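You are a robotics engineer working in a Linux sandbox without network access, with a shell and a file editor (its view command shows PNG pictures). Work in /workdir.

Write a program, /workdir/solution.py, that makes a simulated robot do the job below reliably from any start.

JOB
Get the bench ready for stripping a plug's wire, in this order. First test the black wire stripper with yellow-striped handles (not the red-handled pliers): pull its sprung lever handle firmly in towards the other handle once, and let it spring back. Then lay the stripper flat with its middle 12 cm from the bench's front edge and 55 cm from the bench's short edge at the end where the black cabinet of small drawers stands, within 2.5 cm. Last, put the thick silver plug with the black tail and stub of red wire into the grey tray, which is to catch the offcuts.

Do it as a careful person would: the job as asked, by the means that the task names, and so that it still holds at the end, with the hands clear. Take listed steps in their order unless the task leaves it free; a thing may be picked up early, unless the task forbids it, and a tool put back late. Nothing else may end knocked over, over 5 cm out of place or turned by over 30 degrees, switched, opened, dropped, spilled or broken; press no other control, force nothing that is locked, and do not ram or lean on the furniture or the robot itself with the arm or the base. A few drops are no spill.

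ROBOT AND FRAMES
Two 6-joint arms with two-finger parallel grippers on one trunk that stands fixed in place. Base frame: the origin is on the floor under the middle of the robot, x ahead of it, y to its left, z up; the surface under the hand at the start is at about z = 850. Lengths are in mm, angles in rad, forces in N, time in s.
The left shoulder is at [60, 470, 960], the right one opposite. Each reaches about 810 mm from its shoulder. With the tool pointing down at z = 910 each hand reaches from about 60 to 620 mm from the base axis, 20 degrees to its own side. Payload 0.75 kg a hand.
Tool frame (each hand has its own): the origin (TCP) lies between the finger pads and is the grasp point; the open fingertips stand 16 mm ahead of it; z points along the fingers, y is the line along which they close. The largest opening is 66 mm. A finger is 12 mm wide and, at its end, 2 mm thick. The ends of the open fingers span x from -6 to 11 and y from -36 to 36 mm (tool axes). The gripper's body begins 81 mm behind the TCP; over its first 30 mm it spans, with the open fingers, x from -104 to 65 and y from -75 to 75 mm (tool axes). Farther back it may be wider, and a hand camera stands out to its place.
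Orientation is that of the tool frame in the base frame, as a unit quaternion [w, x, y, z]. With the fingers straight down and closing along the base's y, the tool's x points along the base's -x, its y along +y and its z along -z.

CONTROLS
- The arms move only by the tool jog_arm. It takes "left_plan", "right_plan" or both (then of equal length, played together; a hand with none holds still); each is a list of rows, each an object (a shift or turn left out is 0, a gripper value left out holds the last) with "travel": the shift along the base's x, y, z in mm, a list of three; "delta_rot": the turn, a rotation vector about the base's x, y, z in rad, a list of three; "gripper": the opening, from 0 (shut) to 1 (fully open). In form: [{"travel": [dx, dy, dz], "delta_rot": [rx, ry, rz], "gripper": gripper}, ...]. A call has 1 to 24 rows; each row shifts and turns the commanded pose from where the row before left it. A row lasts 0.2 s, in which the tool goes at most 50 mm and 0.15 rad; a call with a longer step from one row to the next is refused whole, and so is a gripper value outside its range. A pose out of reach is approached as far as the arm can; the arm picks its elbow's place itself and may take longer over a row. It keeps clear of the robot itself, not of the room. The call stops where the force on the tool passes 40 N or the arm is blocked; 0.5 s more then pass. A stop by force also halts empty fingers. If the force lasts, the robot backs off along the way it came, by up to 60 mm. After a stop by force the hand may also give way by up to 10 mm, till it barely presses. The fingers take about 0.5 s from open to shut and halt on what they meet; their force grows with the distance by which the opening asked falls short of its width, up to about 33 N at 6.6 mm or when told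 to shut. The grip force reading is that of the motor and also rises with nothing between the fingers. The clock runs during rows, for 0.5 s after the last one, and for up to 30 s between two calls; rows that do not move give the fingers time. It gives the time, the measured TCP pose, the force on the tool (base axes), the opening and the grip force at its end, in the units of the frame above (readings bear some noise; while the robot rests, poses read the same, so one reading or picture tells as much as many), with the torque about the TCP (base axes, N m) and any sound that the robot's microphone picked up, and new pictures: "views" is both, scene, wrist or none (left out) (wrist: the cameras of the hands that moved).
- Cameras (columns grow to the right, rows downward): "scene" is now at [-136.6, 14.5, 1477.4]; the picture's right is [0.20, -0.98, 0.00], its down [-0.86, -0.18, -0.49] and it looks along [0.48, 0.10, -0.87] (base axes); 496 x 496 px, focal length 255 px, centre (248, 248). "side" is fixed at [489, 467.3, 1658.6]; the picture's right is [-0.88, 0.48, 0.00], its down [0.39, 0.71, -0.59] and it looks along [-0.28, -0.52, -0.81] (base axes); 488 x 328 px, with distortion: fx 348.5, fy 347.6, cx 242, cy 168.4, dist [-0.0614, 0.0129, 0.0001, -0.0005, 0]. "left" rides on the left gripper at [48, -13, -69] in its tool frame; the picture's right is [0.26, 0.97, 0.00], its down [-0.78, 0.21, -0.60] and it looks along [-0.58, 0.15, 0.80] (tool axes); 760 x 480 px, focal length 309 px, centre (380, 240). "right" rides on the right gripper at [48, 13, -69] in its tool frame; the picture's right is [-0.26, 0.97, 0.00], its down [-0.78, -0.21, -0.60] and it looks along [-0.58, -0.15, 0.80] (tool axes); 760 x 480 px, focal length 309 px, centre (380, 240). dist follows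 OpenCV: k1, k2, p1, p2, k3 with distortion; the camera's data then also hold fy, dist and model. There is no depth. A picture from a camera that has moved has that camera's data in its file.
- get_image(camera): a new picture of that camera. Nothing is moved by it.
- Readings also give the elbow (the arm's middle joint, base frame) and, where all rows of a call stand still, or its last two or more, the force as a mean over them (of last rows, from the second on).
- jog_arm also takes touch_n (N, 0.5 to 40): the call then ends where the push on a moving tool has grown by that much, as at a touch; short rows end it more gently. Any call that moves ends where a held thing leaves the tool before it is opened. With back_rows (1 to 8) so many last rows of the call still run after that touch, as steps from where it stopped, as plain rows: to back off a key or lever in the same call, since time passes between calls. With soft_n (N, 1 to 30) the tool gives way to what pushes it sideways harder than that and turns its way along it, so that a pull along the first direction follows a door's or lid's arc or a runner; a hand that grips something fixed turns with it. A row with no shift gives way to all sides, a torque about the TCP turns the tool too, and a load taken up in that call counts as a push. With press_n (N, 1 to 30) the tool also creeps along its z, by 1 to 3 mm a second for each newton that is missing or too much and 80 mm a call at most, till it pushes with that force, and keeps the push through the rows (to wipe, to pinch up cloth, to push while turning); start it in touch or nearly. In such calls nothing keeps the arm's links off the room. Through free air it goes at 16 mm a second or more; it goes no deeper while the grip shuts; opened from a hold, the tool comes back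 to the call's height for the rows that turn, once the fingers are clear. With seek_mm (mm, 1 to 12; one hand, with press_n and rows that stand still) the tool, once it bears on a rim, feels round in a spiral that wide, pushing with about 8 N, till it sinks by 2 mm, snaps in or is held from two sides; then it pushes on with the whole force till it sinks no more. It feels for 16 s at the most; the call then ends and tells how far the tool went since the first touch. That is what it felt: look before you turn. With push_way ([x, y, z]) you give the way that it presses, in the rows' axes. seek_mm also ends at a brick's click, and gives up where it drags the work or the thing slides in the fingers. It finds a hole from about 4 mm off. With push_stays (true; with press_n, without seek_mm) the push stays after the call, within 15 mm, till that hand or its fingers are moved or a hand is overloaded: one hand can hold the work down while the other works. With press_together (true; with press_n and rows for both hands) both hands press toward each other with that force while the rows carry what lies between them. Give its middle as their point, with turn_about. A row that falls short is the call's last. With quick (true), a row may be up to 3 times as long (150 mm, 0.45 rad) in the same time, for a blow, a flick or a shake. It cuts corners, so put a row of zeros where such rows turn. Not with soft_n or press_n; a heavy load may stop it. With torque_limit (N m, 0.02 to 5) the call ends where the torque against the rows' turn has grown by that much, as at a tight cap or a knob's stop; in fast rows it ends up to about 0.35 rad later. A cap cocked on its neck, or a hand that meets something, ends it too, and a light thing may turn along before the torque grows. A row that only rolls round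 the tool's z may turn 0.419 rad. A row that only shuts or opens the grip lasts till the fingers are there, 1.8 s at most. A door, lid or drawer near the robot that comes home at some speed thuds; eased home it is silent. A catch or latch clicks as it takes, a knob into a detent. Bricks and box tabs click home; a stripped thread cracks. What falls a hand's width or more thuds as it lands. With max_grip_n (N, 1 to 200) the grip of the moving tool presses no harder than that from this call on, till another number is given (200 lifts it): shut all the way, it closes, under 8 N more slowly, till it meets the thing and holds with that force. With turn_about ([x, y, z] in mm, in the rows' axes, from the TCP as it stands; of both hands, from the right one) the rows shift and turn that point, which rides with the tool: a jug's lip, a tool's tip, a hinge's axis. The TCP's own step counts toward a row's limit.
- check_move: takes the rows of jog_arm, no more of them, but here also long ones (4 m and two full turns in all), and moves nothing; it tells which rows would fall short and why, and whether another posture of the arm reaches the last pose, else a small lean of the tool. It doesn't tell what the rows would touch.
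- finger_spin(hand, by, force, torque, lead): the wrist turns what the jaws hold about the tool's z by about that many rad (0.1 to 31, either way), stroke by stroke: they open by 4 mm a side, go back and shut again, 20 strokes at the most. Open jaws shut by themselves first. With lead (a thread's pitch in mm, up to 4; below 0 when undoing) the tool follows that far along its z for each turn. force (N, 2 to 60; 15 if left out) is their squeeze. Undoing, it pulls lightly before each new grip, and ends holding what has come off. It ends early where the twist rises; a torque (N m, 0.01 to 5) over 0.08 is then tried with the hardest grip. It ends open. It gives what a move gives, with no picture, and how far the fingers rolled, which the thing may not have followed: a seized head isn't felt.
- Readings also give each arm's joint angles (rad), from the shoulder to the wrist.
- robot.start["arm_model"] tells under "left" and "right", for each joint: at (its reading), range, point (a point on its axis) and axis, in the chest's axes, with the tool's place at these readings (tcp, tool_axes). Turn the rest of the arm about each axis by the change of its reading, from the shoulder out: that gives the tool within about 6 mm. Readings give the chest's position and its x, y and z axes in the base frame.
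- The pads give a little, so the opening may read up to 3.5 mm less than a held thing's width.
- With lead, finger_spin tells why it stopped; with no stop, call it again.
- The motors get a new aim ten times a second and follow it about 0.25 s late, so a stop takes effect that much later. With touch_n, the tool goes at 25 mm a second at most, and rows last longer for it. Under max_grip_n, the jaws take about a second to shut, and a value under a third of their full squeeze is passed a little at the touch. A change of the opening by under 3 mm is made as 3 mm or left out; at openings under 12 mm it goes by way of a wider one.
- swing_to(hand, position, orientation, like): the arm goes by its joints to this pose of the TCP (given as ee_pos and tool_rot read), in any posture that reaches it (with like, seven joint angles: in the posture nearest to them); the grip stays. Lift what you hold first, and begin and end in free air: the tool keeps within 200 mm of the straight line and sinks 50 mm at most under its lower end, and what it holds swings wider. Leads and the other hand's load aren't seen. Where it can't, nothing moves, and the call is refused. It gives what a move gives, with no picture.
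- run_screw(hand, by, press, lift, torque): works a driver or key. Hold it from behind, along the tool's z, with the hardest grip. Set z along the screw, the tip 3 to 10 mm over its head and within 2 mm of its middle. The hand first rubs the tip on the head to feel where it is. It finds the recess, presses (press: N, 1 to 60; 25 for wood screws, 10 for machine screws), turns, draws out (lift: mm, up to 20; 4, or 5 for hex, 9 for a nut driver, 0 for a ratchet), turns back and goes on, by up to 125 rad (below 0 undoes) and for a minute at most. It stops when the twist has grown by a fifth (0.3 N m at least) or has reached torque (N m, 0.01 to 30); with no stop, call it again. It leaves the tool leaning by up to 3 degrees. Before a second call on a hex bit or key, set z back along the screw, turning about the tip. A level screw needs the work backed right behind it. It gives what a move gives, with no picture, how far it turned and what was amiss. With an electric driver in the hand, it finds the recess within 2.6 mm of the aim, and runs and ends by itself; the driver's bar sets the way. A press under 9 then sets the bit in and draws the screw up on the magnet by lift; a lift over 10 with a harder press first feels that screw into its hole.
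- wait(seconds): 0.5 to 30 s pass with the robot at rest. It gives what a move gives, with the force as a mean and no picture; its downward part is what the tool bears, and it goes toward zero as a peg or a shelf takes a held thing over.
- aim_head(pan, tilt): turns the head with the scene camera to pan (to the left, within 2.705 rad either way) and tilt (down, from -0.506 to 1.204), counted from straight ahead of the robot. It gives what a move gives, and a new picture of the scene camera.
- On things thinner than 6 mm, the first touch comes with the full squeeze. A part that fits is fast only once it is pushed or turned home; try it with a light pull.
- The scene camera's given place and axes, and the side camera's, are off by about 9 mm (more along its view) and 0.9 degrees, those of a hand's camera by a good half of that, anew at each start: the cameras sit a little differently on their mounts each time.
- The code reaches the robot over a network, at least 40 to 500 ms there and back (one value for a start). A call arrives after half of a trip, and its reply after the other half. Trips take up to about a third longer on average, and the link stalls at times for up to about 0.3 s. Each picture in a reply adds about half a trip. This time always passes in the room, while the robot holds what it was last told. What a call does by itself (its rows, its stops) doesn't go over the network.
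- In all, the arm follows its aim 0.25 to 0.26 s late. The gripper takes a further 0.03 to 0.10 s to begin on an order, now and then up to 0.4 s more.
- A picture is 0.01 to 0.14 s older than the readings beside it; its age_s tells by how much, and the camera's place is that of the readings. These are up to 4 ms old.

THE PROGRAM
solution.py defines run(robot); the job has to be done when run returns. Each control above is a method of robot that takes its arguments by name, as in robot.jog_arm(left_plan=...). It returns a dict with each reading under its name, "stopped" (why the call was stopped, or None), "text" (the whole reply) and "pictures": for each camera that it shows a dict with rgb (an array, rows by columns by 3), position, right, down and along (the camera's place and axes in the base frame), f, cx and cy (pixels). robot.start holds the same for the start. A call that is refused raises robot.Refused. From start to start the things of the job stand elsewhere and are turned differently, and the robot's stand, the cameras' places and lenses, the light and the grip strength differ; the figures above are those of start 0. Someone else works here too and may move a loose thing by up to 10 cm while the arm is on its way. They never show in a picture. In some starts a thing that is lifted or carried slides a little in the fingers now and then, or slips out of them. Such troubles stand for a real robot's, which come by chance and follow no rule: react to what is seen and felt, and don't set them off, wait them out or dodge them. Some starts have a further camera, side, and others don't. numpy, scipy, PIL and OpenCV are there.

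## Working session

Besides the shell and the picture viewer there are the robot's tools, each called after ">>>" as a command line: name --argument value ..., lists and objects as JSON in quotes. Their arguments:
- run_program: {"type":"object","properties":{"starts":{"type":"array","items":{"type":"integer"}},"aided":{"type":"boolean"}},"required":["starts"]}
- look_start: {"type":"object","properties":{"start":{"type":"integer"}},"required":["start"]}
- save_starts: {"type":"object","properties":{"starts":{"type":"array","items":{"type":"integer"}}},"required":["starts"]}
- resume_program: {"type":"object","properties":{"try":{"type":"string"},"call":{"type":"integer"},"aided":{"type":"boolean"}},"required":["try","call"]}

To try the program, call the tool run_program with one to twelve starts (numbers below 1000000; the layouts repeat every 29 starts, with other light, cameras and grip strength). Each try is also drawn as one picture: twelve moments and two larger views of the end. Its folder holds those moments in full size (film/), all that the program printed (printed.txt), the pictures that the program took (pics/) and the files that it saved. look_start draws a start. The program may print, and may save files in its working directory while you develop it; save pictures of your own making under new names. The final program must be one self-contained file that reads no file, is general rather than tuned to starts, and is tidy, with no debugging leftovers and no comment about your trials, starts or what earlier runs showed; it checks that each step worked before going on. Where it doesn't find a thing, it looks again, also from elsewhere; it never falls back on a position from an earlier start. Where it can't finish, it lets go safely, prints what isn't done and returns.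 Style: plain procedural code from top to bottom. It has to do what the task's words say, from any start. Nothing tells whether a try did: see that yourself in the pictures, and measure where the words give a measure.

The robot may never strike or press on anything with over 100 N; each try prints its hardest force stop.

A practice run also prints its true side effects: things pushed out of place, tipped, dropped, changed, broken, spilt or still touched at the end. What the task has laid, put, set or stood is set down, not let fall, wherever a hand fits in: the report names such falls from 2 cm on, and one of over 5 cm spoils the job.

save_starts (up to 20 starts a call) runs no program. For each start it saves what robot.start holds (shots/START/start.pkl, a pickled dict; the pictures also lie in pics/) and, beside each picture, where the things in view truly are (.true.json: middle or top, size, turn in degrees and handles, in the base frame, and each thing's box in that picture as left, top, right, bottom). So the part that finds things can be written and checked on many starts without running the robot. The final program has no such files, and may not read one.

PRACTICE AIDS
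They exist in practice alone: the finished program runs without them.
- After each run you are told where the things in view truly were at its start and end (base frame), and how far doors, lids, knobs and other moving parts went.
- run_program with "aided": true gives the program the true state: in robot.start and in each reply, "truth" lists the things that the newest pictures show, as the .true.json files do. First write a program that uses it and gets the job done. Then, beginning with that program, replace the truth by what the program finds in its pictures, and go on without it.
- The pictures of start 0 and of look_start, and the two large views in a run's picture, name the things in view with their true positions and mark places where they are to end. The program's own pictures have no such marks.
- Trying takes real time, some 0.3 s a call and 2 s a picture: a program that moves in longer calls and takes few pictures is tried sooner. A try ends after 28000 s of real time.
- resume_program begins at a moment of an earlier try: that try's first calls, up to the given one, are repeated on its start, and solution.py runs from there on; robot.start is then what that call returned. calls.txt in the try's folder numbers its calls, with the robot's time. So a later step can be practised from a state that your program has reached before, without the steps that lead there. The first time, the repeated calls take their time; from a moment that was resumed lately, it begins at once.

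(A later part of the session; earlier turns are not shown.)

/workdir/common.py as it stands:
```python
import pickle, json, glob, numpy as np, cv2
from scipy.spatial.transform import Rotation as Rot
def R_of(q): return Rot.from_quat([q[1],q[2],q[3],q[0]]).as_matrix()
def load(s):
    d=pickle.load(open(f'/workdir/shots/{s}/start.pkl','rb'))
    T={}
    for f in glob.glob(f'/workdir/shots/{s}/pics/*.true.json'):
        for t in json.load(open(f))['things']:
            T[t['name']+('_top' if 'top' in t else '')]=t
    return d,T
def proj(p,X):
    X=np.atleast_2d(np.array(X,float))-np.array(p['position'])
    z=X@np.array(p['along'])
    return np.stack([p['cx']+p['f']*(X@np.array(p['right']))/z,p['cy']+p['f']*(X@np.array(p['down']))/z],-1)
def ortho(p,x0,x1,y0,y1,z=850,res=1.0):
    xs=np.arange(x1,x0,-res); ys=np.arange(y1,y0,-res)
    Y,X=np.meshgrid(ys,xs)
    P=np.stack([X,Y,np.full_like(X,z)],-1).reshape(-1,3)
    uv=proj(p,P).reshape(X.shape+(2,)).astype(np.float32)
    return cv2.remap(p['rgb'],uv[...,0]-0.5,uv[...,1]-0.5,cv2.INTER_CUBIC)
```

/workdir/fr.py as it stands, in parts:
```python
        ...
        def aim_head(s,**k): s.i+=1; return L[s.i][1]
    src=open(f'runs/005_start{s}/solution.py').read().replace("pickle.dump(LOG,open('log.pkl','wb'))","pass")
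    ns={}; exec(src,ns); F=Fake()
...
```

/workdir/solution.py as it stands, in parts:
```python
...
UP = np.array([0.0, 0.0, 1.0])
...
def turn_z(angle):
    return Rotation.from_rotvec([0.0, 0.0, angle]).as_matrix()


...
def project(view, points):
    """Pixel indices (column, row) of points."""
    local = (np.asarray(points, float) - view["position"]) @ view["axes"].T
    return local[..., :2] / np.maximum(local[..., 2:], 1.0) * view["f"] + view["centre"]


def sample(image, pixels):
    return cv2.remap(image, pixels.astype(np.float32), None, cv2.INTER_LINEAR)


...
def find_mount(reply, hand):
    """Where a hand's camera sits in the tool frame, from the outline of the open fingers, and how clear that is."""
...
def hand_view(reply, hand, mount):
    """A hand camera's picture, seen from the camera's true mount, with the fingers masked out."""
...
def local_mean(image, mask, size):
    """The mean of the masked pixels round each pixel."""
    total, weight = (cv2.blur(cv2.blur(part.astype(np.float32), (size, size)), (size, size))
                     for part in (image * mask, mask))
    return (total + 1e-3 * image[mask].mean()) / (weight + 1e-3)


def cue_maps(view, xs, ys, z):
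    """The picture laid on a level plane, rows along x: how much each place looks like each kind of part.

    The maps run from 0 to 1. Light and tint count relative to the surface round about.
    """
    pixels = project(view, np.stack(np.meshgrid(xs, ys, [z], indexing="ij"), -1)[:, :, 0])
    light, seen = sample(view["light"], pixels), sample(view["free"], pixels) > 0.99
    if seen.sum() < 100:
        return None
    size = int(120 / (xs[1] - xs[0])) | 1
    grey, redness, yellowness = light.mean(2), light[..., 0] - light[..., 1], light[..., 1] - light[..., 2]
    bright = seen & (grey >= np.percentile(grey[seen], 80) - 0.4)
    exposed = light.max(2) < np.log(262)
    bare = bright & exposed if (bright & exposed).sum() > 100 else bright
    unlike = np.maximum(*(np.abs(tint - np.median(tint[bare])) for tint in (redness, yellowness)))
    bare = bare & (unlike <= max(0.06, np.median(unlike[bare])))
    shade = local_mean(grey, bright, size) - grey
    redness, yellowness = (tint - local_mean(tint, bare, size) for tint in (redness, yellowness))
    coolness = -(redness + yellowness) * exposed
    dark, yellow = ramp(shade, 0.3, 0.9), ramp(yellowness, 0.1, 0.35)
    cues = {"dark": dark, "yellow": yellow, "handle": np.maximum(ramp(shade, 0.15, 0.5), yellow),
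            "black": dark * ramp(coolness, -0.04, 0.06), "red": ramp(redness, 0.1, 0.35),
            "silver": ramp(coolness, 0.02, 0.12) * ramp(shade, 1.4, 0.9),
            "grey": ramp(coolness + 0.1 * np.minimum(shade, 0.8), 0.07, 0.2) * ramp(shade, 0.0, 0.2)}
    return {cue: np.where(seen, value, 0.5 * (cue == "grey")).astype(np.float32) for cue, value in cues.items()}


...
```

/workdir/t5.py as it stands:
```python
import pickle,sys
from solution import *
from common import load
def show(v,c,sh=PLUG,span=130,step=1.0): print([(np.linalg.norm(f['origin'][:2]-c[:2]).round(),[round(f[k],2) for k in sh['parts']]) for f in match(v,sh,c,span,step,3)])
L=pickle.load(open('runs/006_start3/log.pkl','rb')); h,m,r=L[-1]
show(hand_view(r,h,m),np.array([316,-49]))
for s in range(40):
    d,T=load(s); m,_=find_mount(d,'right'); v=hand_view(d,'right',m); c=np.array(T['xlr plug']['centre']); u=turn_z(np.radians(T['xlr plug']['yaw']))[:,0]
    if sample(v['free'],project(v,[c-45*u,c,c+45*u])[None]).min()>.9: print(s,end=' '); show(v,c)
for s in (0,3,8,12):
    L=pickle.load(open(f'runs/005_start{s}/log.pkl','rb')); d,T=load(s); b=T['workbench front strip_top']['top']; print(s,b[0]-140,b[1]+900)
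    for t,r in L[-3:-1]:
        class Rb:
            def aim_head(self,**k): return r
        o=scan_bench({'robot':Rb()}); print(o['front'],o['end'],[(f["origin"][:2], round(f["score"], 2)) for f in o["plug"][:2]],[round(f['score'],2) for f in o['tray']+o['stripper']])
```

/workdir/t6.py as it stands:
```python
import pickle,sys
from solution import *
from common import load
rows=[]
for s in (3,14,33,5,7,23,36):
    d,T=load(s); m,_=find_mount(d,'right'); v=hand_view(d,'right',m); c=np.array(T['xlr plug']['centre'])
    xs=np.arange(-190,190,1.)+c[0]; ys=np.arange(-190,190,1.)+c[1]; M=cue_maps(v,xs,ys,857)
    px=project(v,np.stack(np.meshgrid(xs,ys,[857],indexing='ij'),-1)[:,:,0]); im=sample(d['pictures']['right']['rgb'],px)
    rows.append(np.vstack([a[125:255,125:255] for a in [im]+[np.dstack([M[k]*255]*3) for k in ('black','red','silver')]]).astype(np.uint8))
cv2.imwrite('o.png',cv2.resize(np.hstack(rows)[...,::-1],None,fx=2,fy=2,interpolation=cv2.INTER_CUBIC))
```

View /workdir/o.png

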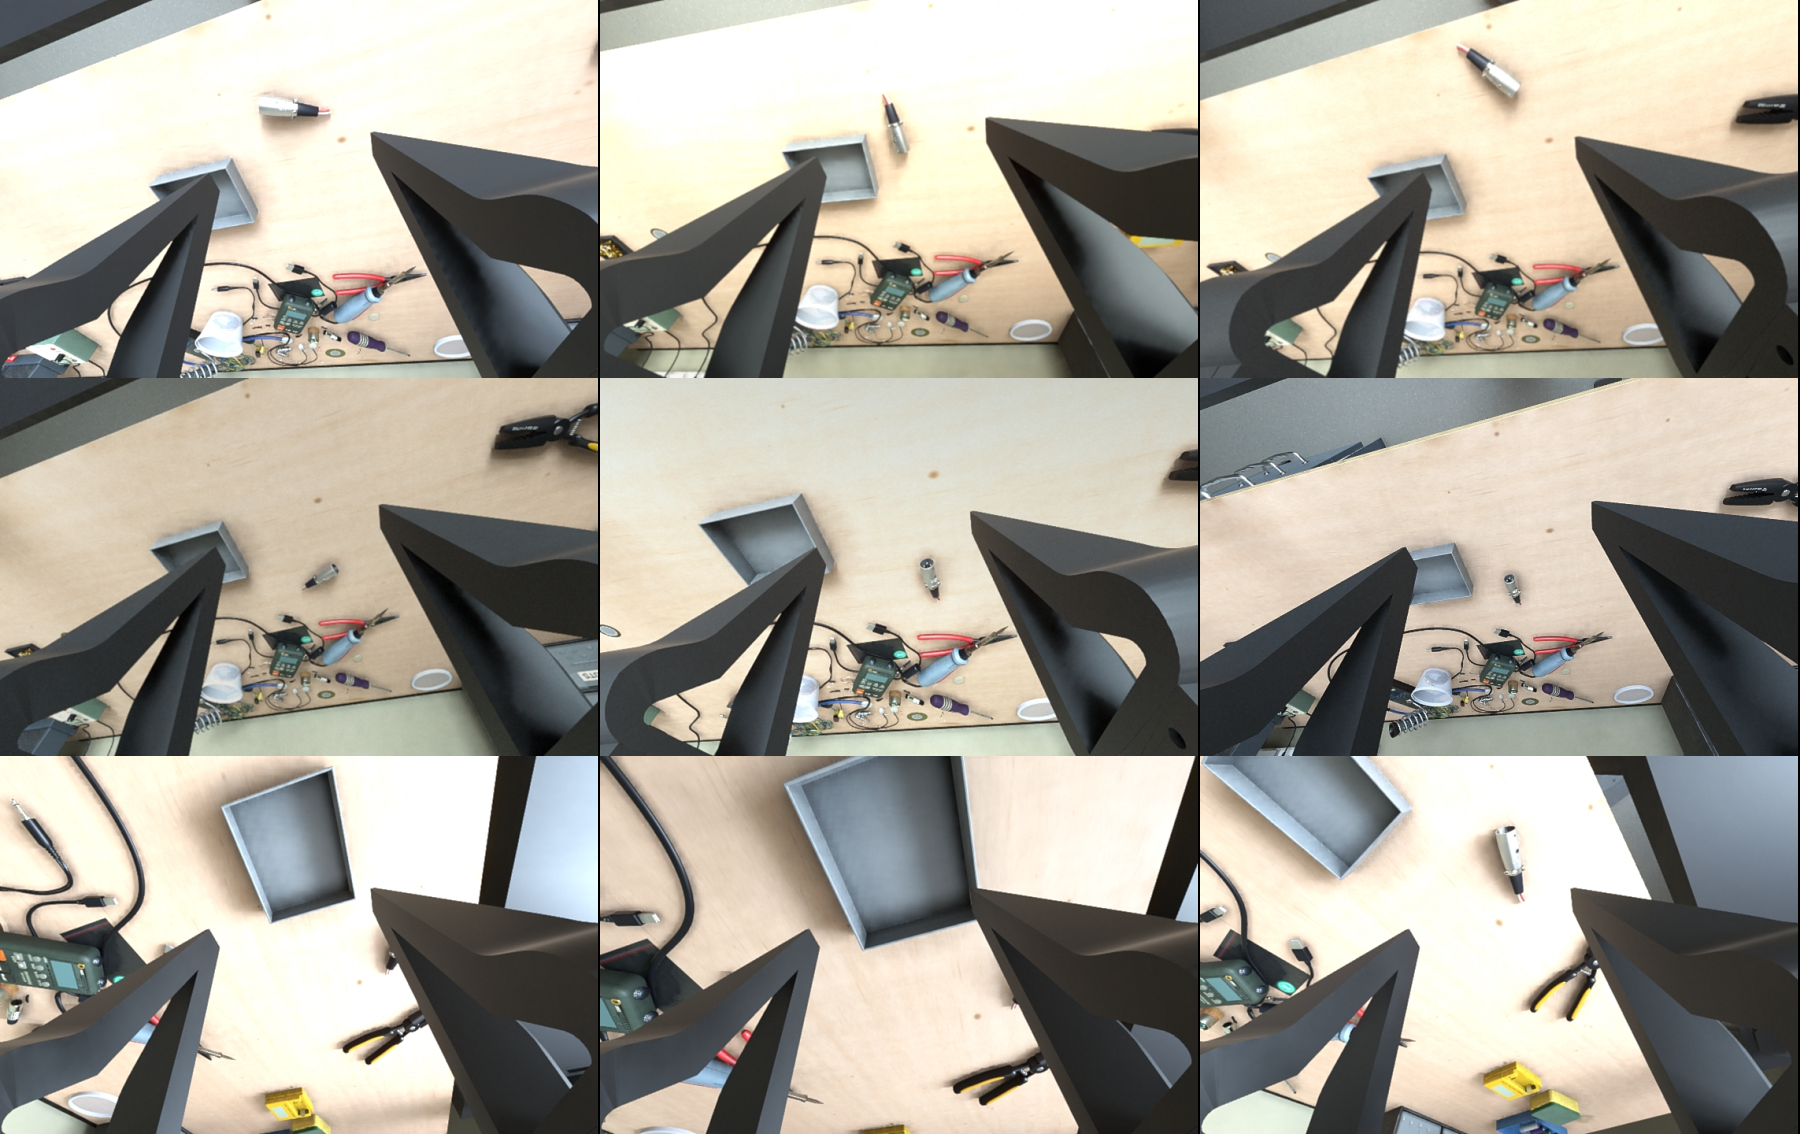

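```bash
cd /workdir && cat > t8.py <<'E'
import pickle,sys
from solution import *
from common import load
for s in (3,14,33,5,7,23,36,11):
    d,T=load(s); m,_=find_mount(d,'right'); v=hand_view(d,'right',m); c=np.array(T['xlr plug']['centre']); u=turn_z(np.radians(T['xlr plug']['yaw']))[:,0]
    b=T['workbench front strip_top']['top']; fr=b[0]-140
    xs=np.arange(fr+20,fr+300,2.); ys=np.arange(-150,150,2.)
    px=project(v,np.stack(np.meshgrid(xs,ys,[850],indexing='ij'),-1)[:,:,0]); L=sample(v['light'],px); seen=sample(v['free'],px)>.99
    L=L[seen]; mx=np.exp(L.max(1))-12; g=np.exp(L[:,1])-12
    print(s,end=' ')
    for lo,hi in ((120,170),(170,200),(200,225),(225,240),(240,248),(248,252),(252,256)):
        k=(mx>=lo)&(mx<hi)
        if k.sum()>20: print(f'[{lo} n{k.sum()} r{np.median(L[k,0]-L[k,1]):.2f} y{np.median(L[k,1]-L[k,2]):.2f}]',end='')
    P=np.array([c+a*u+w*np.cross(u,UP) for a in range(-30,-4,2) for w in (-5,-2,0,2,5)]); P[:,2]=861
    B=sample(v['light'],project(v,P)[None])[0]
    print(' barrel',(np.exp(np.median(B,0))-12).round(), np.median(B[:,0]-B[:,1]).round(2),np.median(B[:,1]-B[:,2]).round(2))
E
python t8.py
```

```text
3 [120 n525 r-0.02 y-0.02][170 n322 r0.06 y0.07][200 n327 r0.08 y0.08][225 n286 r0.08 y0.08][240 n224 r0.08 y0.08][248 n190 r0.08 y0.08][252 n14848 r0.00 y0.06] barrel [253. 249. 236.] -0.0 0.0
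14 [120 n117 r0.00 y0.08][170 n178 r0.08 y0.13][200 n171 r0.10 y0.15][225 n182 r0.11 y0.15][240 n127 r0.11 y0.16][248 n96 r0.11 y0.16][252 n14391 r0.00 y0.04] barrel [194. 188. 173.] -0.01 0.04
33 [120 n178 r0.12 y0.15][170 n127 r0.12 y0.16][200 n155 r0.11 y0.14][225 n163 r0.11 y0.14][240 n339 r0.10 y0.14][248 n1066 r0.09 y0.14][252 n13320 r0.05 y0.12] barrel [157. 143. 121.] 0.12 0.16
5 [120 n495 r0.07 y0.11][170 n586 r0.08 y0.12][200 n14996 r0.07 y0.12] barrel [142. 130. 111.] 0.07 0.14
7 [120 n97 r-0.00 y0.07][170 n165 r0.05 y0.09][200 n7614 r0.00 y0.06][225 n4417 r0.02 y0.08][240 n310 r0.03 y0.08] barrel [161. 168. 154.] -0.03 0.07
23 [120 n178 r0.01 y0.05][170 n221 r0.07 y0.07][200 n1098 r0.07 y0.08][225 n12506 r0.06 y0.07][240 n500 r0.06 y0.06] barrel [152. 145. 139.] 0.04 0.06
36 [120 n181 r0.08 y0.15][170 n290 r0.14 y0.16][200 n8514 r0.13 y0.17][225 n3391 r0.13 y0.17] barrel [167. 158. 141.] 0.03 0.12
11 [225 n6846 r0.02 y0.05] barrel [221. 225. 229.] -0.01 -0.01
```

```bash
cd /workdir && python - <<'E'
s=open('solution.py').read()
old=s[s.index("    bare = bright & exposed if"):s.index("    shade = local_mean(grey")]
new='''    warmth = redness + yellowness
    bare = bright & exposed & (warmth < 0.55)
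    bare = bare & (warmth > np.percentile(warmth[bare], 90) - 0.14) if bare.sum() > 100 else bright
'''
s=s.replace(old,new)
open('solution.py','w').write(s)
E
python t5.py; python t6.py
```

```text
[(np.float64(14.0), [0.86, 0.26, 0.59]), (np.float64(139.0), [0.44, -0.0, 0.84]), (np.float64(120.0), [0.82, -0.0, 0.41])]
0 [(np.float64(8.0), [0.75, 0.73, 0.5]), (np.float64(116.0), [0.88, -0.0, 0.28]), (np.float64(109.0), [0.72, -0.0, 0.38])]
1 [(np.float64(14.0), [0.79, 0.71, 0.53]), (np.float64(132.0), [0.62, -0.0, 0.54]), (np.float64(71.0), [0.69, 0.0, 0.34])]
3 [(np.float64(12.0), [0.9, 0.41, 0.44]), (np.float64(154.0), [0.74, -0.0, 0.48]), (np.float64(124.0), [0.77, 0.0, 0.39])]
5 [(np.float64(14.0), [0.82, -0.0, 0.92]), (np.float64(147.0), [0.14, 0.83, 0.55]), (np.float64(126.0), [0.58, 0.0, 0.69])]
6 [(np.float64(4.0), [0.87, 0.58, 0.76]), (np.float64(124.0), [0.24, -0.0, 0.65]), (np.float64(60.0), [-0.05, 0.59, -0.01])]
7 [(np.float64(8.0), [0.39, 0.37, 0.6]), (np.float64(144.0), [0.26, 0.83, 0.23]), (np.float64(143.0), [0.62, 0.0, 0.68])]
9 [(np.float64(21.0), [0.69, 0.53, 0.8]), (np.float64(64.0), [-0.04, 0.58, -0.01]), (np.float64(53.0), [-0.01, -0.0, 0.46])]
11 [(np.float64(9.0), [0.79, 0.65, 0.94]), (np.float64(135.0), [0.72, 0.0, 0.6]), (np.float64(103.0), [0.8, -0.0, 0.48])]
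12 [(np.float64(8.0), [0.97, 0.73, 0.8]), (np.float64(159.0), [0.57, 0.09, 0.59]), (np.float64(135.0), [0.82, 0.08, 0.22])]
13 [(np.float64(14.0), [0.83, 0.6, 0.88]), (np.float64(132.0), [0.0, 0.91, 0.01]), (np.float64(128.0), [-0.0, 0.83, 0.01])]
14 [(np.float64(2.0), [0.82, 0.39, 0.82]), (np.float64(129.0), [0.81, 0.0, 0.44]), (np.float64(67.0), [0.79, 0.0, 0.29])]
16 [(np.float64(18.0), [0.91, 0.34, 0.75]), (np.float64(74.0), [0.82, -0.0, 0.64]), (np.float64(106.0), [0.22, -0.0, 0.85])]
17 [(np.float64(15.0), [0.94, 0.36, 0.73]), (np.float64(127.0), [0.84, 0.0, 0.26]), (np.float64(141.0), [0.48, -0.0, 0.46])]
18 [(np.float64(21.0), [0.86, 0.08, 0.92]), (np.float64(95.0), [0.12, -0.0, 0.68]), (np.float64(112.0), [-0.01, -0.0, 0.67])]
19 [(np.float64(15.0), [0.78, 0.5, 0.8]), (np.float64(119.0), [0.73, 0.0, 0.38]), (np.float64(136.0), [0.23, -0.0, 0.42])]
20 [(np.float64(10.0), [0.88, 0.58, 0.78]), (np.float64(130.0), [0.56, 0.0, 0.39]), (np.float64(139.0), [0.12, -0.0, 0.82])]
22 [(np.float64(17.0), [0.87, 0.68, 0.86]), (np.float64(127.0), [0.72, 0.0, 0.34]), (np.float64(135.0), [0.0, 0.0, 0.64])]
23 [(np.float64(173.0), [0.35, 0.82, 0.38]), (np.float64(30.0), [0.56, 0.15, 0.8]), (np.float64(121.0), [0.68, 0.01, 0.5])]
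24 [(np.float64(16.0), [0.8, 0.56, 0.6]), (np.float64(129.0), [0.2, 0.82, 0.45]), (np.float64(140.0), [-0.0, 0.91, 0.01])]
25 [(np.float64(21.0), [0.94, 0.33, 0.8]), (np.float64(80.0), [0.22, 0.0, 0.74]), (np.float64(79.0), [0.11, 0.0, 0.65])]
26 [(np.float64(9.0), [0.93, 0.75, 0.76]), (np.float64(148.0), [0.85, 0.0, 0.27]), (np.float64(126.0), [-0.0, 0.92, -0.0])]
27 [(np.float64(8.0), [0.93, 0.58, 0.74]), (np.float64(108.0), [0.63, -0.0, 0.29]), (np.float64(57.0), [-0.05, 0.64, -0.01])]
28 [(np.float64(8.0), [0.77, 0.66, 0.88]), (np.float64(92.0), [0.66, 0.0, 0.54]), (np.float64(60.0), [0.46, 0.0, 0.61])]
29 [(np.float64(9.0), [0.72, 0.79, 0.46]), (np.float64(115.0), [0.85, 0.12, 0.26]), (np.float64(108.0), [0.75, 0.0, 0.27])]
30 [(np.float64(15.0), [0.8, 0.67, 0.52]), (np.float64(70.0), [0.36, 0.0, 0.53]), (np.float64(137.0), [-0.05, 0.0, 0.8])]
32 [(np.float64(9.0), [0.93, 0.51, 0.53]), (np.float64(123.0), [0.68, 0.0, 0.3]), (np.float64(157.0), [0.1, -0.0, 0.7])]
33 [(np.float64(15.0), [0.7, 0.41, 0.48]), (np.float64(159.0), [0.68, 0.0, 0.55]), (np.float64(123.0), [0.74, 0.0, 0.4])]
34 [(np.float64(15.0), [0.83, 0.0, 0.92]), (np.float64(144.0), [0.16, 0.82, 0.56]), (np.float64(106.0), [-0.26, 0.9, 0.59])]
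36 [(np.float64(6.0), [0.54, 0.21, 0.89]), (np.float64(150.0), [0.61, 0.02, 0.71]), (np.float64(140.0), [0.2, 0.82, 0.14])]
38 [(np.float64(25.0), [0.78, 0.11, 0.86]), (np.float64(51.0), [-0.01, 0.0, 0.5]), (np.float64(67.0), [-0.05, 0.15, -0.0])]
0 220.0 600.0
  edge 3.1 291.0 0.61 328.0 0.72
  edge 1.6 596.0 0.48 596.0 0.48
209.0 596.0 [(array([304., 200.]), 0.4), (array([ 484. , -157.5]), 0.4)] [0.78, 0.62, 0.54, 0.37]
  edge 3.1 295.0 0.55 333.0 0.74
  edge 1.6 601.0 0.42 601.0 0.42
205.0 601.0 [(array([300. , 202.5]), 0.38), (array([ 480., -155.]), 0.36)] [0.72, 0.64, 0.51, 0.38]
3 220.0 650.0
  edge 3.1 287.0 0.77 287.0 0.77
  edge 1.6 642.0 0.82 642.0 0.82
213.0 642.0 [(array([320.5, -55. ]), 0.42), (array([338. , 282.5]), 0.36)] [0.8, 0.6, 0.74, 0.35]
  edge 3.1 289.0 0.75 289.0 0.75
  edge 1.6 635.0 0.82 635.0 0.82
211.0 635.0 [(array([336. , 277.5]), 0.39), (array([318.5, -57.5]), 0.38)] [0.77, 0.6, 0.76, 0.34]
8 270.0 600.0
  edge 3.1 246.0 0.81 246.0 0.81
  edge 1.6 590.0 0.58 590.0 0.58
254.0 590.0 [(array([524.,  -5.]), 0.55), (array([404., 230.]), 0.36)] [0.76, 0.59, 0.7, 0.35]
  edge 3.1 243.0 0.8 243.0 0.8
  edge 1.6 593.0 0.6 593.0 0.6
257.0 593.0 [(array([529.5,  -7.5]), 0.53), (array([407., 230.]), 0.35)] [0.78, 0.6, 0.66, 0.34]
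12 270.0 550.0
  edge 3.1 240.0 0.75 240.0 0.75
  edge 1.6 565.0 0.44 565.0 0.44
260.0 565.0 [(array([ 535. , -127.5]), 0.55), (array([467.5, 180. ]), 0.35)] [0.72, 0.58, 0.69, 0.35]
  edge 3.1 235.0 0.75 235.0 0.75
  edge 1.6 565.0 0.57 565.0 0.57
265.0 565.0 [(array([ 547.5, -130. ]), 0.47), (array([470. , 182.5]), 0.37)] [0.78, 0.59, 0.7, 0.35]
```

View /workdir/o.png

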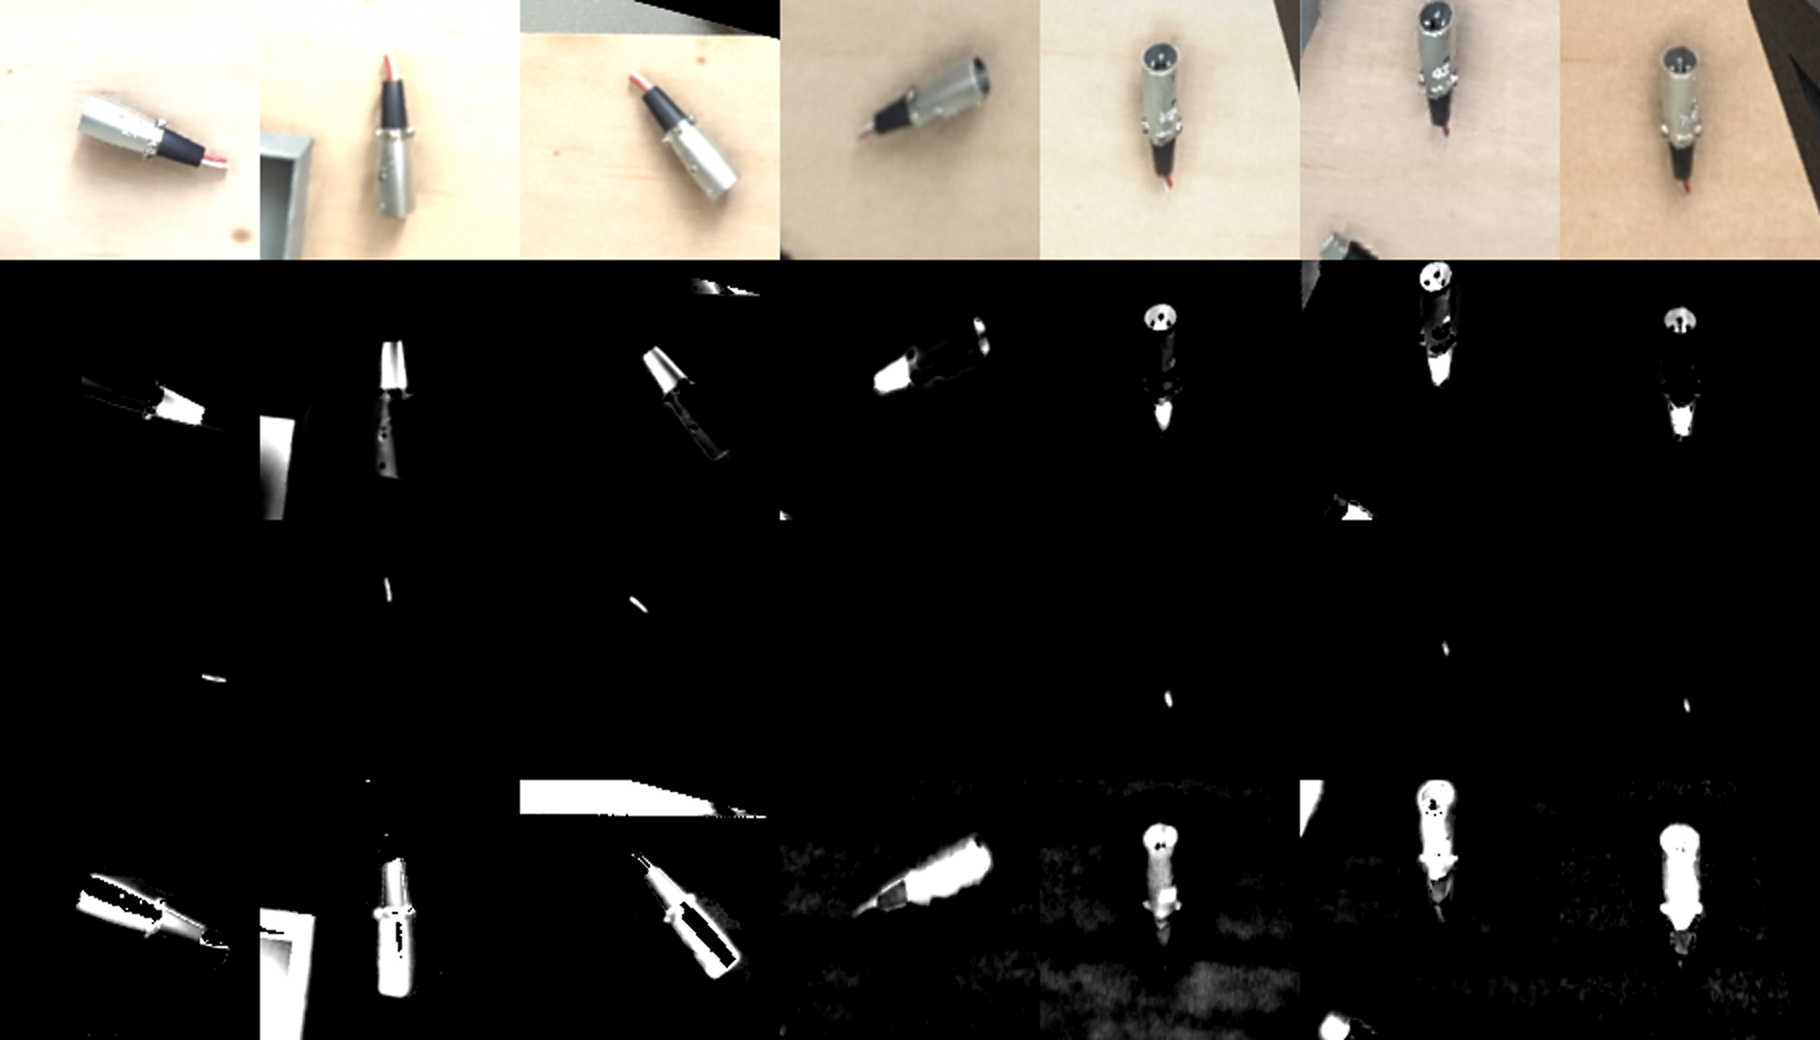

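```bash
cd /workdir && cat runs/006_start3/printed.txt | cut -c1-170 | head -90; ls runs/006_start3; cat > t9.py <<'E'
from common import *
for s in range(29):
    d,T=load(s); b=T['workbench front strip_top']['top']; fr,en=b[0]-140,b[1]+900; g=np.array([fr+120,en-550]); p=T['xlr plug']; c=np.array(p['centre'][:2])
    k=[k for k in T if 'strip' in k and 'front' not in k][0]
    print(s,g,'plug-goal',(c-g).round(),round(p['yaw']),'Rreach',np.hypot(*(c-[60,-470])).round(),'rel',round((p['yaw']-np.degrees(np.arctan2(c[1]+470,c[0]-60))+90)%180-90),'Lgoal',np.hypot(*(g-[60,470])).round(),'str',np.round(T[k]['centre'][:2]))
E
python t9.py
```

```text
l t2 [ 314.8  444.1 1071.9] [-0. -0.  0.] err [ 4.9 -2.4  1.9] w404 F12 Fz4 o65.9 g0  
r t5 [ 312.7 -445.3 1077.4] [-0.  1.  0.] err [2.8 1.2 7.4] w407 F12 Fz4 o65.9 g0  
  edge 3.1 288.0 0.76 0.0
  edge 1.6 638.0 0.66 1.0
212.0 638.0 [(array([319.5, -55. ]), 0.46), (array([349.5, 297.5]), 0.39), (array([327. , 247.5]), 0.38)]
l t11 [ 339.6  336.8 1027.2] [-99.  -1.  -1.] err [-7.3  4.1  1.2] w412 F13 Fz-4 o65.9 g0  
  stripper 0.66 0.94 [327.5 288.  849.4] [78.9  0.1 -0.6]
l t13 [342.1 341.3 957. ] [-101.    1.   -1.] err [ 1.1 -4.2  5.9] w365 F6 Fz6 o65.9 g0  
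  stripper 0.64 1.0 [329.8 288.  849.4] [79.   0.8 -0.5]
l t16 [343.4 346.  901.8] [-101.    0.    0.] err [0.2 0.5 0.8] w340 F7 Fz7 o65.9 g0  
l t17 [343.4 346.1 899.4] [-101.   -0.    0.] err [ 0.2  0.6 -1.6] w340 F6 Fz6 o65.9 g0  
  stripper 0.21 0.22 [362.1 308.2 853.4] [-173.7    1.3    0.2]
l t19 [ 343.4  345.8 1013.4] [-101.   -2.    0.] err [  0.2   0.3 -12.6] w405 F8 Fz-8 o65.9 g0  
  stripper 0.53 0.72 [234.7 269.1 851.6] [29.   0.2  1.6]
l t23 [ 292.1  296.9 1029.9] [-150.    1.   -1.] err [4.7 1.1 4. ] w395 F9 Fz1 o65.9 g0  
  stripper 0.69 0.97 [235.3 273.4 850.2] [28.8 -0.   0.8]
l t26 [286.7 298.8 960.6] [-152.    1.    0.] err [-1.4 -1.  10.3] w345 F7 Fz6 o65.9 g0  
  stripper 0.68 1.0 [237.9 272.4 849.8] [28.9  0.8  0.8]
l t28 [289.9 298.3 901.4] [-151.    0.   -0.] err [-0.7 -0.7  1.4] w320 F7 Fz6 o65.9 g0  
l t29 [290.1 299.5 898.8] [-151.   -0.   -0.] err [-0.5  0.5 -1.2] w319 F7 Fz7 o65.9 g0  
  stripper 0.63 0.89 [240.1 272.  850.2] [28.9  1.4  1.1]
l t31 [291.2 299.4 886.7] [-151.   -1.   -1.] err [-2.1  1.  -1.8] w319 F5 Fz2 o65.9 g0  
l t32 [291.9 299.7 885.9] [-151.   -2.   -1.] err [-1.4  1.3 -2.6] w320 F12 Fz-2 o65.9 g0  
l t33 [294.2 298.6 888.6] [-151.   -2.   -1.] err [0.9 0.2 0.1] w324 F12 Fz-1 o65.9 g0  
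l t34 [296.7 296.4 870.3] [-151.   -1.   -1.] err [ 3.4 -2.   3.8] w318 F7 Fz7 o65.9 g0  
l t35 [293.6 298.5 866.4] [-151.   -1.   -1.] err [ 0.3  0.1 -0.1] w314 F9 Fz8 o65.9 g0  
landed True
  stripper 0.53 0.78 [241.3 271.6 850.2] [28.   1.8  1.2]
l t39 [293.1 299.9 866. ] [-151.   -1.   -1.] err  w313 F10 Fz10 o47.4 g22  ['heardclick, thud']
l t42 [293.2 299.7 866.1] [-151.   -1.   -1.] err  w313 F2 Fz-2 o65.9 g0  
  stripper 0.53 0.78 [240.6 272.1 850.4] [29.6  1.9  1.2]
l t44 [289.4 301.4 888.3] [-151.   -3.   -2.] err [ -3.8   1.7 -11.7] w323 F9 Fz-9 o65.9 g0  
l t45 [292.5 300.2 899.3] [-151.   -2.   -1.] err [-0.7  0.5 -0.7] w327 F10 Fz-10 o65.9 g0  
l t46 [293.9 298.9 950.9] [-151.   -2.   -1.] err [ 1.4 -1.3  0.9] w353 F9 Fz-9 o65.9 g0  
l t51 [ 268.8  452.9 1156.4] [-18.   2.   2.] err [ 3.6 -3.6  6.4] w450 F12 Fz-10 o8.9 g0  
  stripper 0.75 1.0 [227.5 266.2 851.8] [30.  -0.   2.5]
  edge 1.6 382.9549918594045 0.81 -0.5
l t55 [ 260.6  303.8 1071. ] [-89.  -0.  -1.] err [-0.9  1.8  5.6] w405 F9 Fz8 o65.9 g0  
  stripper 0.73 1.0 [234.1 275.4 851. ] [30.   0.5  2.4]
  edge 3.1 49.0 0.6 -0.5
shift [  71.         -167.04500814    0.        ]
l t59 [ 286.   301.5 1024.3] [-150.   -0.   -0.] err [-0.2 -1.5 -0.1] w387 F7 Fz7 o65.9 g0  
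  stripper 0.67 1.0 [234.7 274.2 850.3] [30.5  0.3  0.8]
l t61 [287.2 303.4 953.2] [-150.   -0.   -0.] err [0.6 1.2 2.8] w342 F7 Fz7 o65.9 g0  
  stripper 0.65 0.97 [237.4 273.5 849.8] [30.6  1.1  0.8]
l t64 [291.1 301.  900.8] [-149.   -0.    0.] err [ 1.8 -0.6  1. ] w319 F7 Fz7 o65.9 g0  
l t65 [289.1 301.  897.5] [-149.    0.    0.] err [-0.2 -0.6 -2.3] w316 F8 Fz5 o65.9 g0  
  stripper 0.6 0.89 [239.3 273.  849.8] [30.5  1.6  1. ]
l t67 [288.3 300.7 897.1] [-149.   -0.   -0.] err  w316 F6 Fz5 o27.8 g0  
l t68 [266.5 310.7 885.4] [-139.   -3.   -1.] err [-0.8  1.9 -3.6] w298 F13 Fz-1 o27.8 g0  
l t69 [267.2 309.3 888.8] [-138.   -2.   -0.] err [-0.1  0.5 -0.2] w298 F13 Fz-2 o27.8 g0  
l t70 [268.2 307.3 873.6] [-139.   -1.   -1.] err [ 0.9 -1.5  6.6] w290 F8 Fz8 o27.8 g0  
l t71 [266.5 308.6 866.2] [-139.   -1.   -1.] err [-0.8 -0.2 -0.8] w288 F8 Fz8 o27.8 g0  
l t72 [266.4 308.8 866.1] [-139.   -1.   -1.] err [-0.9 -0.  -0.9] w288 F9 Fz3 o27.4 g0  
landed True
l t75 [264.3 311.3 866. ] [-138.   -2.   -1.] err  w288 F13 Fz9 o11.8 g22  
l t76 [262.9 312.2 876.7] [-139.   -4.   -1.] err [ -1.4   0.9 -11.3] w294 F11 Fz-11 o11.8 g22  
l t76 [265.  310.6 889.1] [-139.   -2.   -1.] err [ 0.7 -0.7  1.1] w298 F12 Fz-11 o11.8 g22  
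l t80 [336.6 145.7 894. ] [-138.   -1.   -1.] err [1.3 1.4 4.5] w452 F16 Fz-2 o11.8 g22  
l t82 [337.5 142.2 870.6] [-138.   -2.   -1.] err [ 2.2 -2.1  4.6] w450 F6 Fz4 o11.8 g22  
l t83 [335.5 142.6 866.3] [-138.   -2.   -1.] err [ 0.2 -1.7  0.3] w449 F4 Fz4 o11.8 g21  
l t84 [335.3 142.9 866. ] [-138.   -2.   -1.] err [ 0.  -1.4  0. ] w449 F14 Fz9 o11.8 g22  
l t86 [335.3 142.7 866. ] [-138.   -2.   -1.] err  w448 F3 Fz-0 o25.5 g0  
l t88 [330.1 148.7 891.4] [-139.   -5.   -1.] err [ -5.2   6.  -19.6] w455 F8 Fz-8 o25.5 g0  
l t88 [335.3 142.1 911.6] [-139.   -3.   -1.] err [ 0.  -0.6  0.6] w463 F8 Fz-8 o25.5 g0  
l t90 [336.9 140.2 949.1] [-139.   -2.   -1.] err [ 1.6 -1.9 -0.9] w478 F9 Fz-9 o25.5 g0  
l t93 [ 340.8  367.3 1159.9] [-18.   3.   2.] err [ 5.6 -6.6  9.9] w504 F9 Fz-9 o7.4 g0  
  stripper 0.69 1.0 [292.3 107.2 848.8] [30.4  0.9  1.6]
  edge 1.6 547.1210744053019 0.83 -0.5
l t98 [ 317.7  146.  1071.5] [-89.  -1.  -1.] err [-3.3  9.1  6.5] w518 F17 Fz-7 o65.9 g0  
  stripper 0.79 1.0 [301.7 113.3 850.1] [30.2  0.7  1.4]
  edge 3.1 113.0 0.68 0.0
shift [ 7.         -2.87892559  0.        ]
l t102 [ 313.5  440.6 1069.7] [-1.  1. -0.] err [ 3.6 -5.9 -0.3] w401 F12 Fz5 o65.9 g0  
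r t105 [ 403.1 -204.7 1022.9] [90.  1. -0.] err [-1.4 -5.2 -3.1] w509 F17 Fz-7 o65.9 g0  
  tray [ 406. -190.] 90 0.9
r t107 [ 406.9 -185.6  960.4] [90. -0. -0.] err [0.9 1.9 4.4] w490 F7 Fz6 o65.9 g0  
r t108 [ 405.6 -187.   953.4] [90. -0.  0.] err [-0.4  0.5 -2.6] w486 F7 Fz5 o65.9 g0  
  tray [ 403. -192.] 93 0.76
r t111 [ 311.8  -74.1 1022.6] [68. -0. -1.] err [-0.5 -1.3 -3.4] w533 F20 Fz-8 o65.9 g0  
  plug [216. -49.] -84 [0.37, 0.37, 0.54]
Traceback (most recent call last):
  File "solution.py", line 559, in run
    put_plug(rig, plug, tray)
    ~~~~~~~~^^^^^^^^^^^^^^^^^
  File "solution.py", line 513, in put_plug
calls.txt
film
film.png
log.pkl
pics
printed.txt
solution.py
0 [340.  50.] plug-goal [ 133. -190.] 98 Rreach 529.0 rel 59 Lgoal 505.0 str [298. 240.]
1 [340.  50.] plug-goal [  70. -180.] 100 Rreach 488.0 rel 56 Lgoal 505.0 str [339. 275.]
2 [340. 100.] plug-goal [ -60. -188.] -60 Rreach 441.0 rel 60 Lgoal 464.0 str [314. 296.]
3 [340. 100.] plug-goal [ -24. -149.] 65 Rreach 493.0 rel 6 Lgoal 464.0 str [329. 317.]
4 [340.  50.] plug-goal [ -73. -161.] -138 Rreach 414.0 rel -18 Lgoal 505.0 str [380. 240.]
5 [340.  50.] plug-goal [ 156. -144.] -62 Rreach 576.0 rel 77 Lgoal 505.0 str [357. 246.]
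6 [340. 100.] plug-goal [   5. -132.] -53 Rreach 523.0 rel 70 Lgoal 464.0 str [416. 321.]
7 [340.  50.] plug-goal [ 161. -130.] 3 Rreach 589.0 rel -38 Lgoal 505.0 str [409. 248.]
8 [390.  50.] plug-goal [133. -42.] 137 Rreach 665.0 rel -89 Lgoal 534.0 str [397. 269.]
9 [340.  50.] plug-goal [  67. -112.] 5 Rreach 536.0 rel -45 Lgoal 505.0 str [344. 251.]
10 [340.  50.] plug-goal [ -57. -168.] 93 Rreach 417.0 rel 35 Lgoal 505.0 str [344. 247.]
11 [340.   0.] plug-goal [ -46. -270.] -102 Rreach 308.0 rel 37 Lgoal 547.0 str [320. 199.]
12 [390.   0.] plug-goal [ 129. -125.] 168 Rreach 574.0 rel -49 Lgoal 574.0 str [450. 205.]
13 [340.   0.] plug-goal [ 135. -105.] 59 Rreach 553.0 rel 18 Lgoal 547.0 str [270. 205.]
14 [340. 100.] plug-goal [   3. -204.] -170 Rreach 463.0 rel -42 Lgoal 464.0 str [411. 297.]
15 [390.   0.] plug-goal [ -48. -132.] 89 Rreach 440.0 rel 39 Lgoal 574.0 str [395. 213.]
16 [340.  50.] plug-goal [ -46. -277.] 180 Rreach 337.0 rel -46 Lgoal 505.0 str [389. 263.]
17 [390.  50.] plug-goal [ 125. -160.] -164 Rreach 580.0 rel -22 Lgoal 534.0 str [426. 245.]
18 [340.   0.] plug-goal [  96. -145.] -81 Rreach 497.0 rel 58 Lgoal 547.0 str [324. 196.]
19 [340.  50.] plug-goal [  34. -134.] 18 Rreach 498.0 rel -33 Lgoal 505.0 str [400. 251.]
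20 [340. 100.] plug-goal [ -41. -163.] 149 Rreach 472.0 rel 89 Lgoal 464.0 str [339. 321.]
21 [340.  50.] plug-goal [ 135. -100.] -63 Rreach 590.0 rel 72 Lgoal 505.0 str [376. 249.]
22 [340.  50.] plug-goal [  35. -170.] 47 Rreach 471.0 rel -1 Lgoal 505.0 str [298. 241.]
23 [390.  50.] plug-goal [ 129. -180.] 1 Rreach 571.0 rel -36 Lgoal 534.0 str [415. 244.]
24 [390.  50.] plug-goal [142. -42.] 80 Rreach 672.0 rel 35 Lgoal 534.0 str [297. 260.]
25 [340.   0.] plug-goal [  90. -196.] 166 Rreach 460.0 rel -51 Lgoal 547.0 str [258. 219.]
26 [390.  50.] plug-goal [ 131. -133.] 134 Rreach 602.0 rel -86 Lgoal 534.0 str [318. 253.]
27 [340. 100.] plug-goal [ -10. -169.] 29 Rreach 483.0 rel -27 Lgoal 464.0 str [388. 312.]
28 [340.   0.] plug-goal [  64. -196.] 21 Rreach 440.0 rel -18 Lgoal 547.0 str [421. 212.]
```

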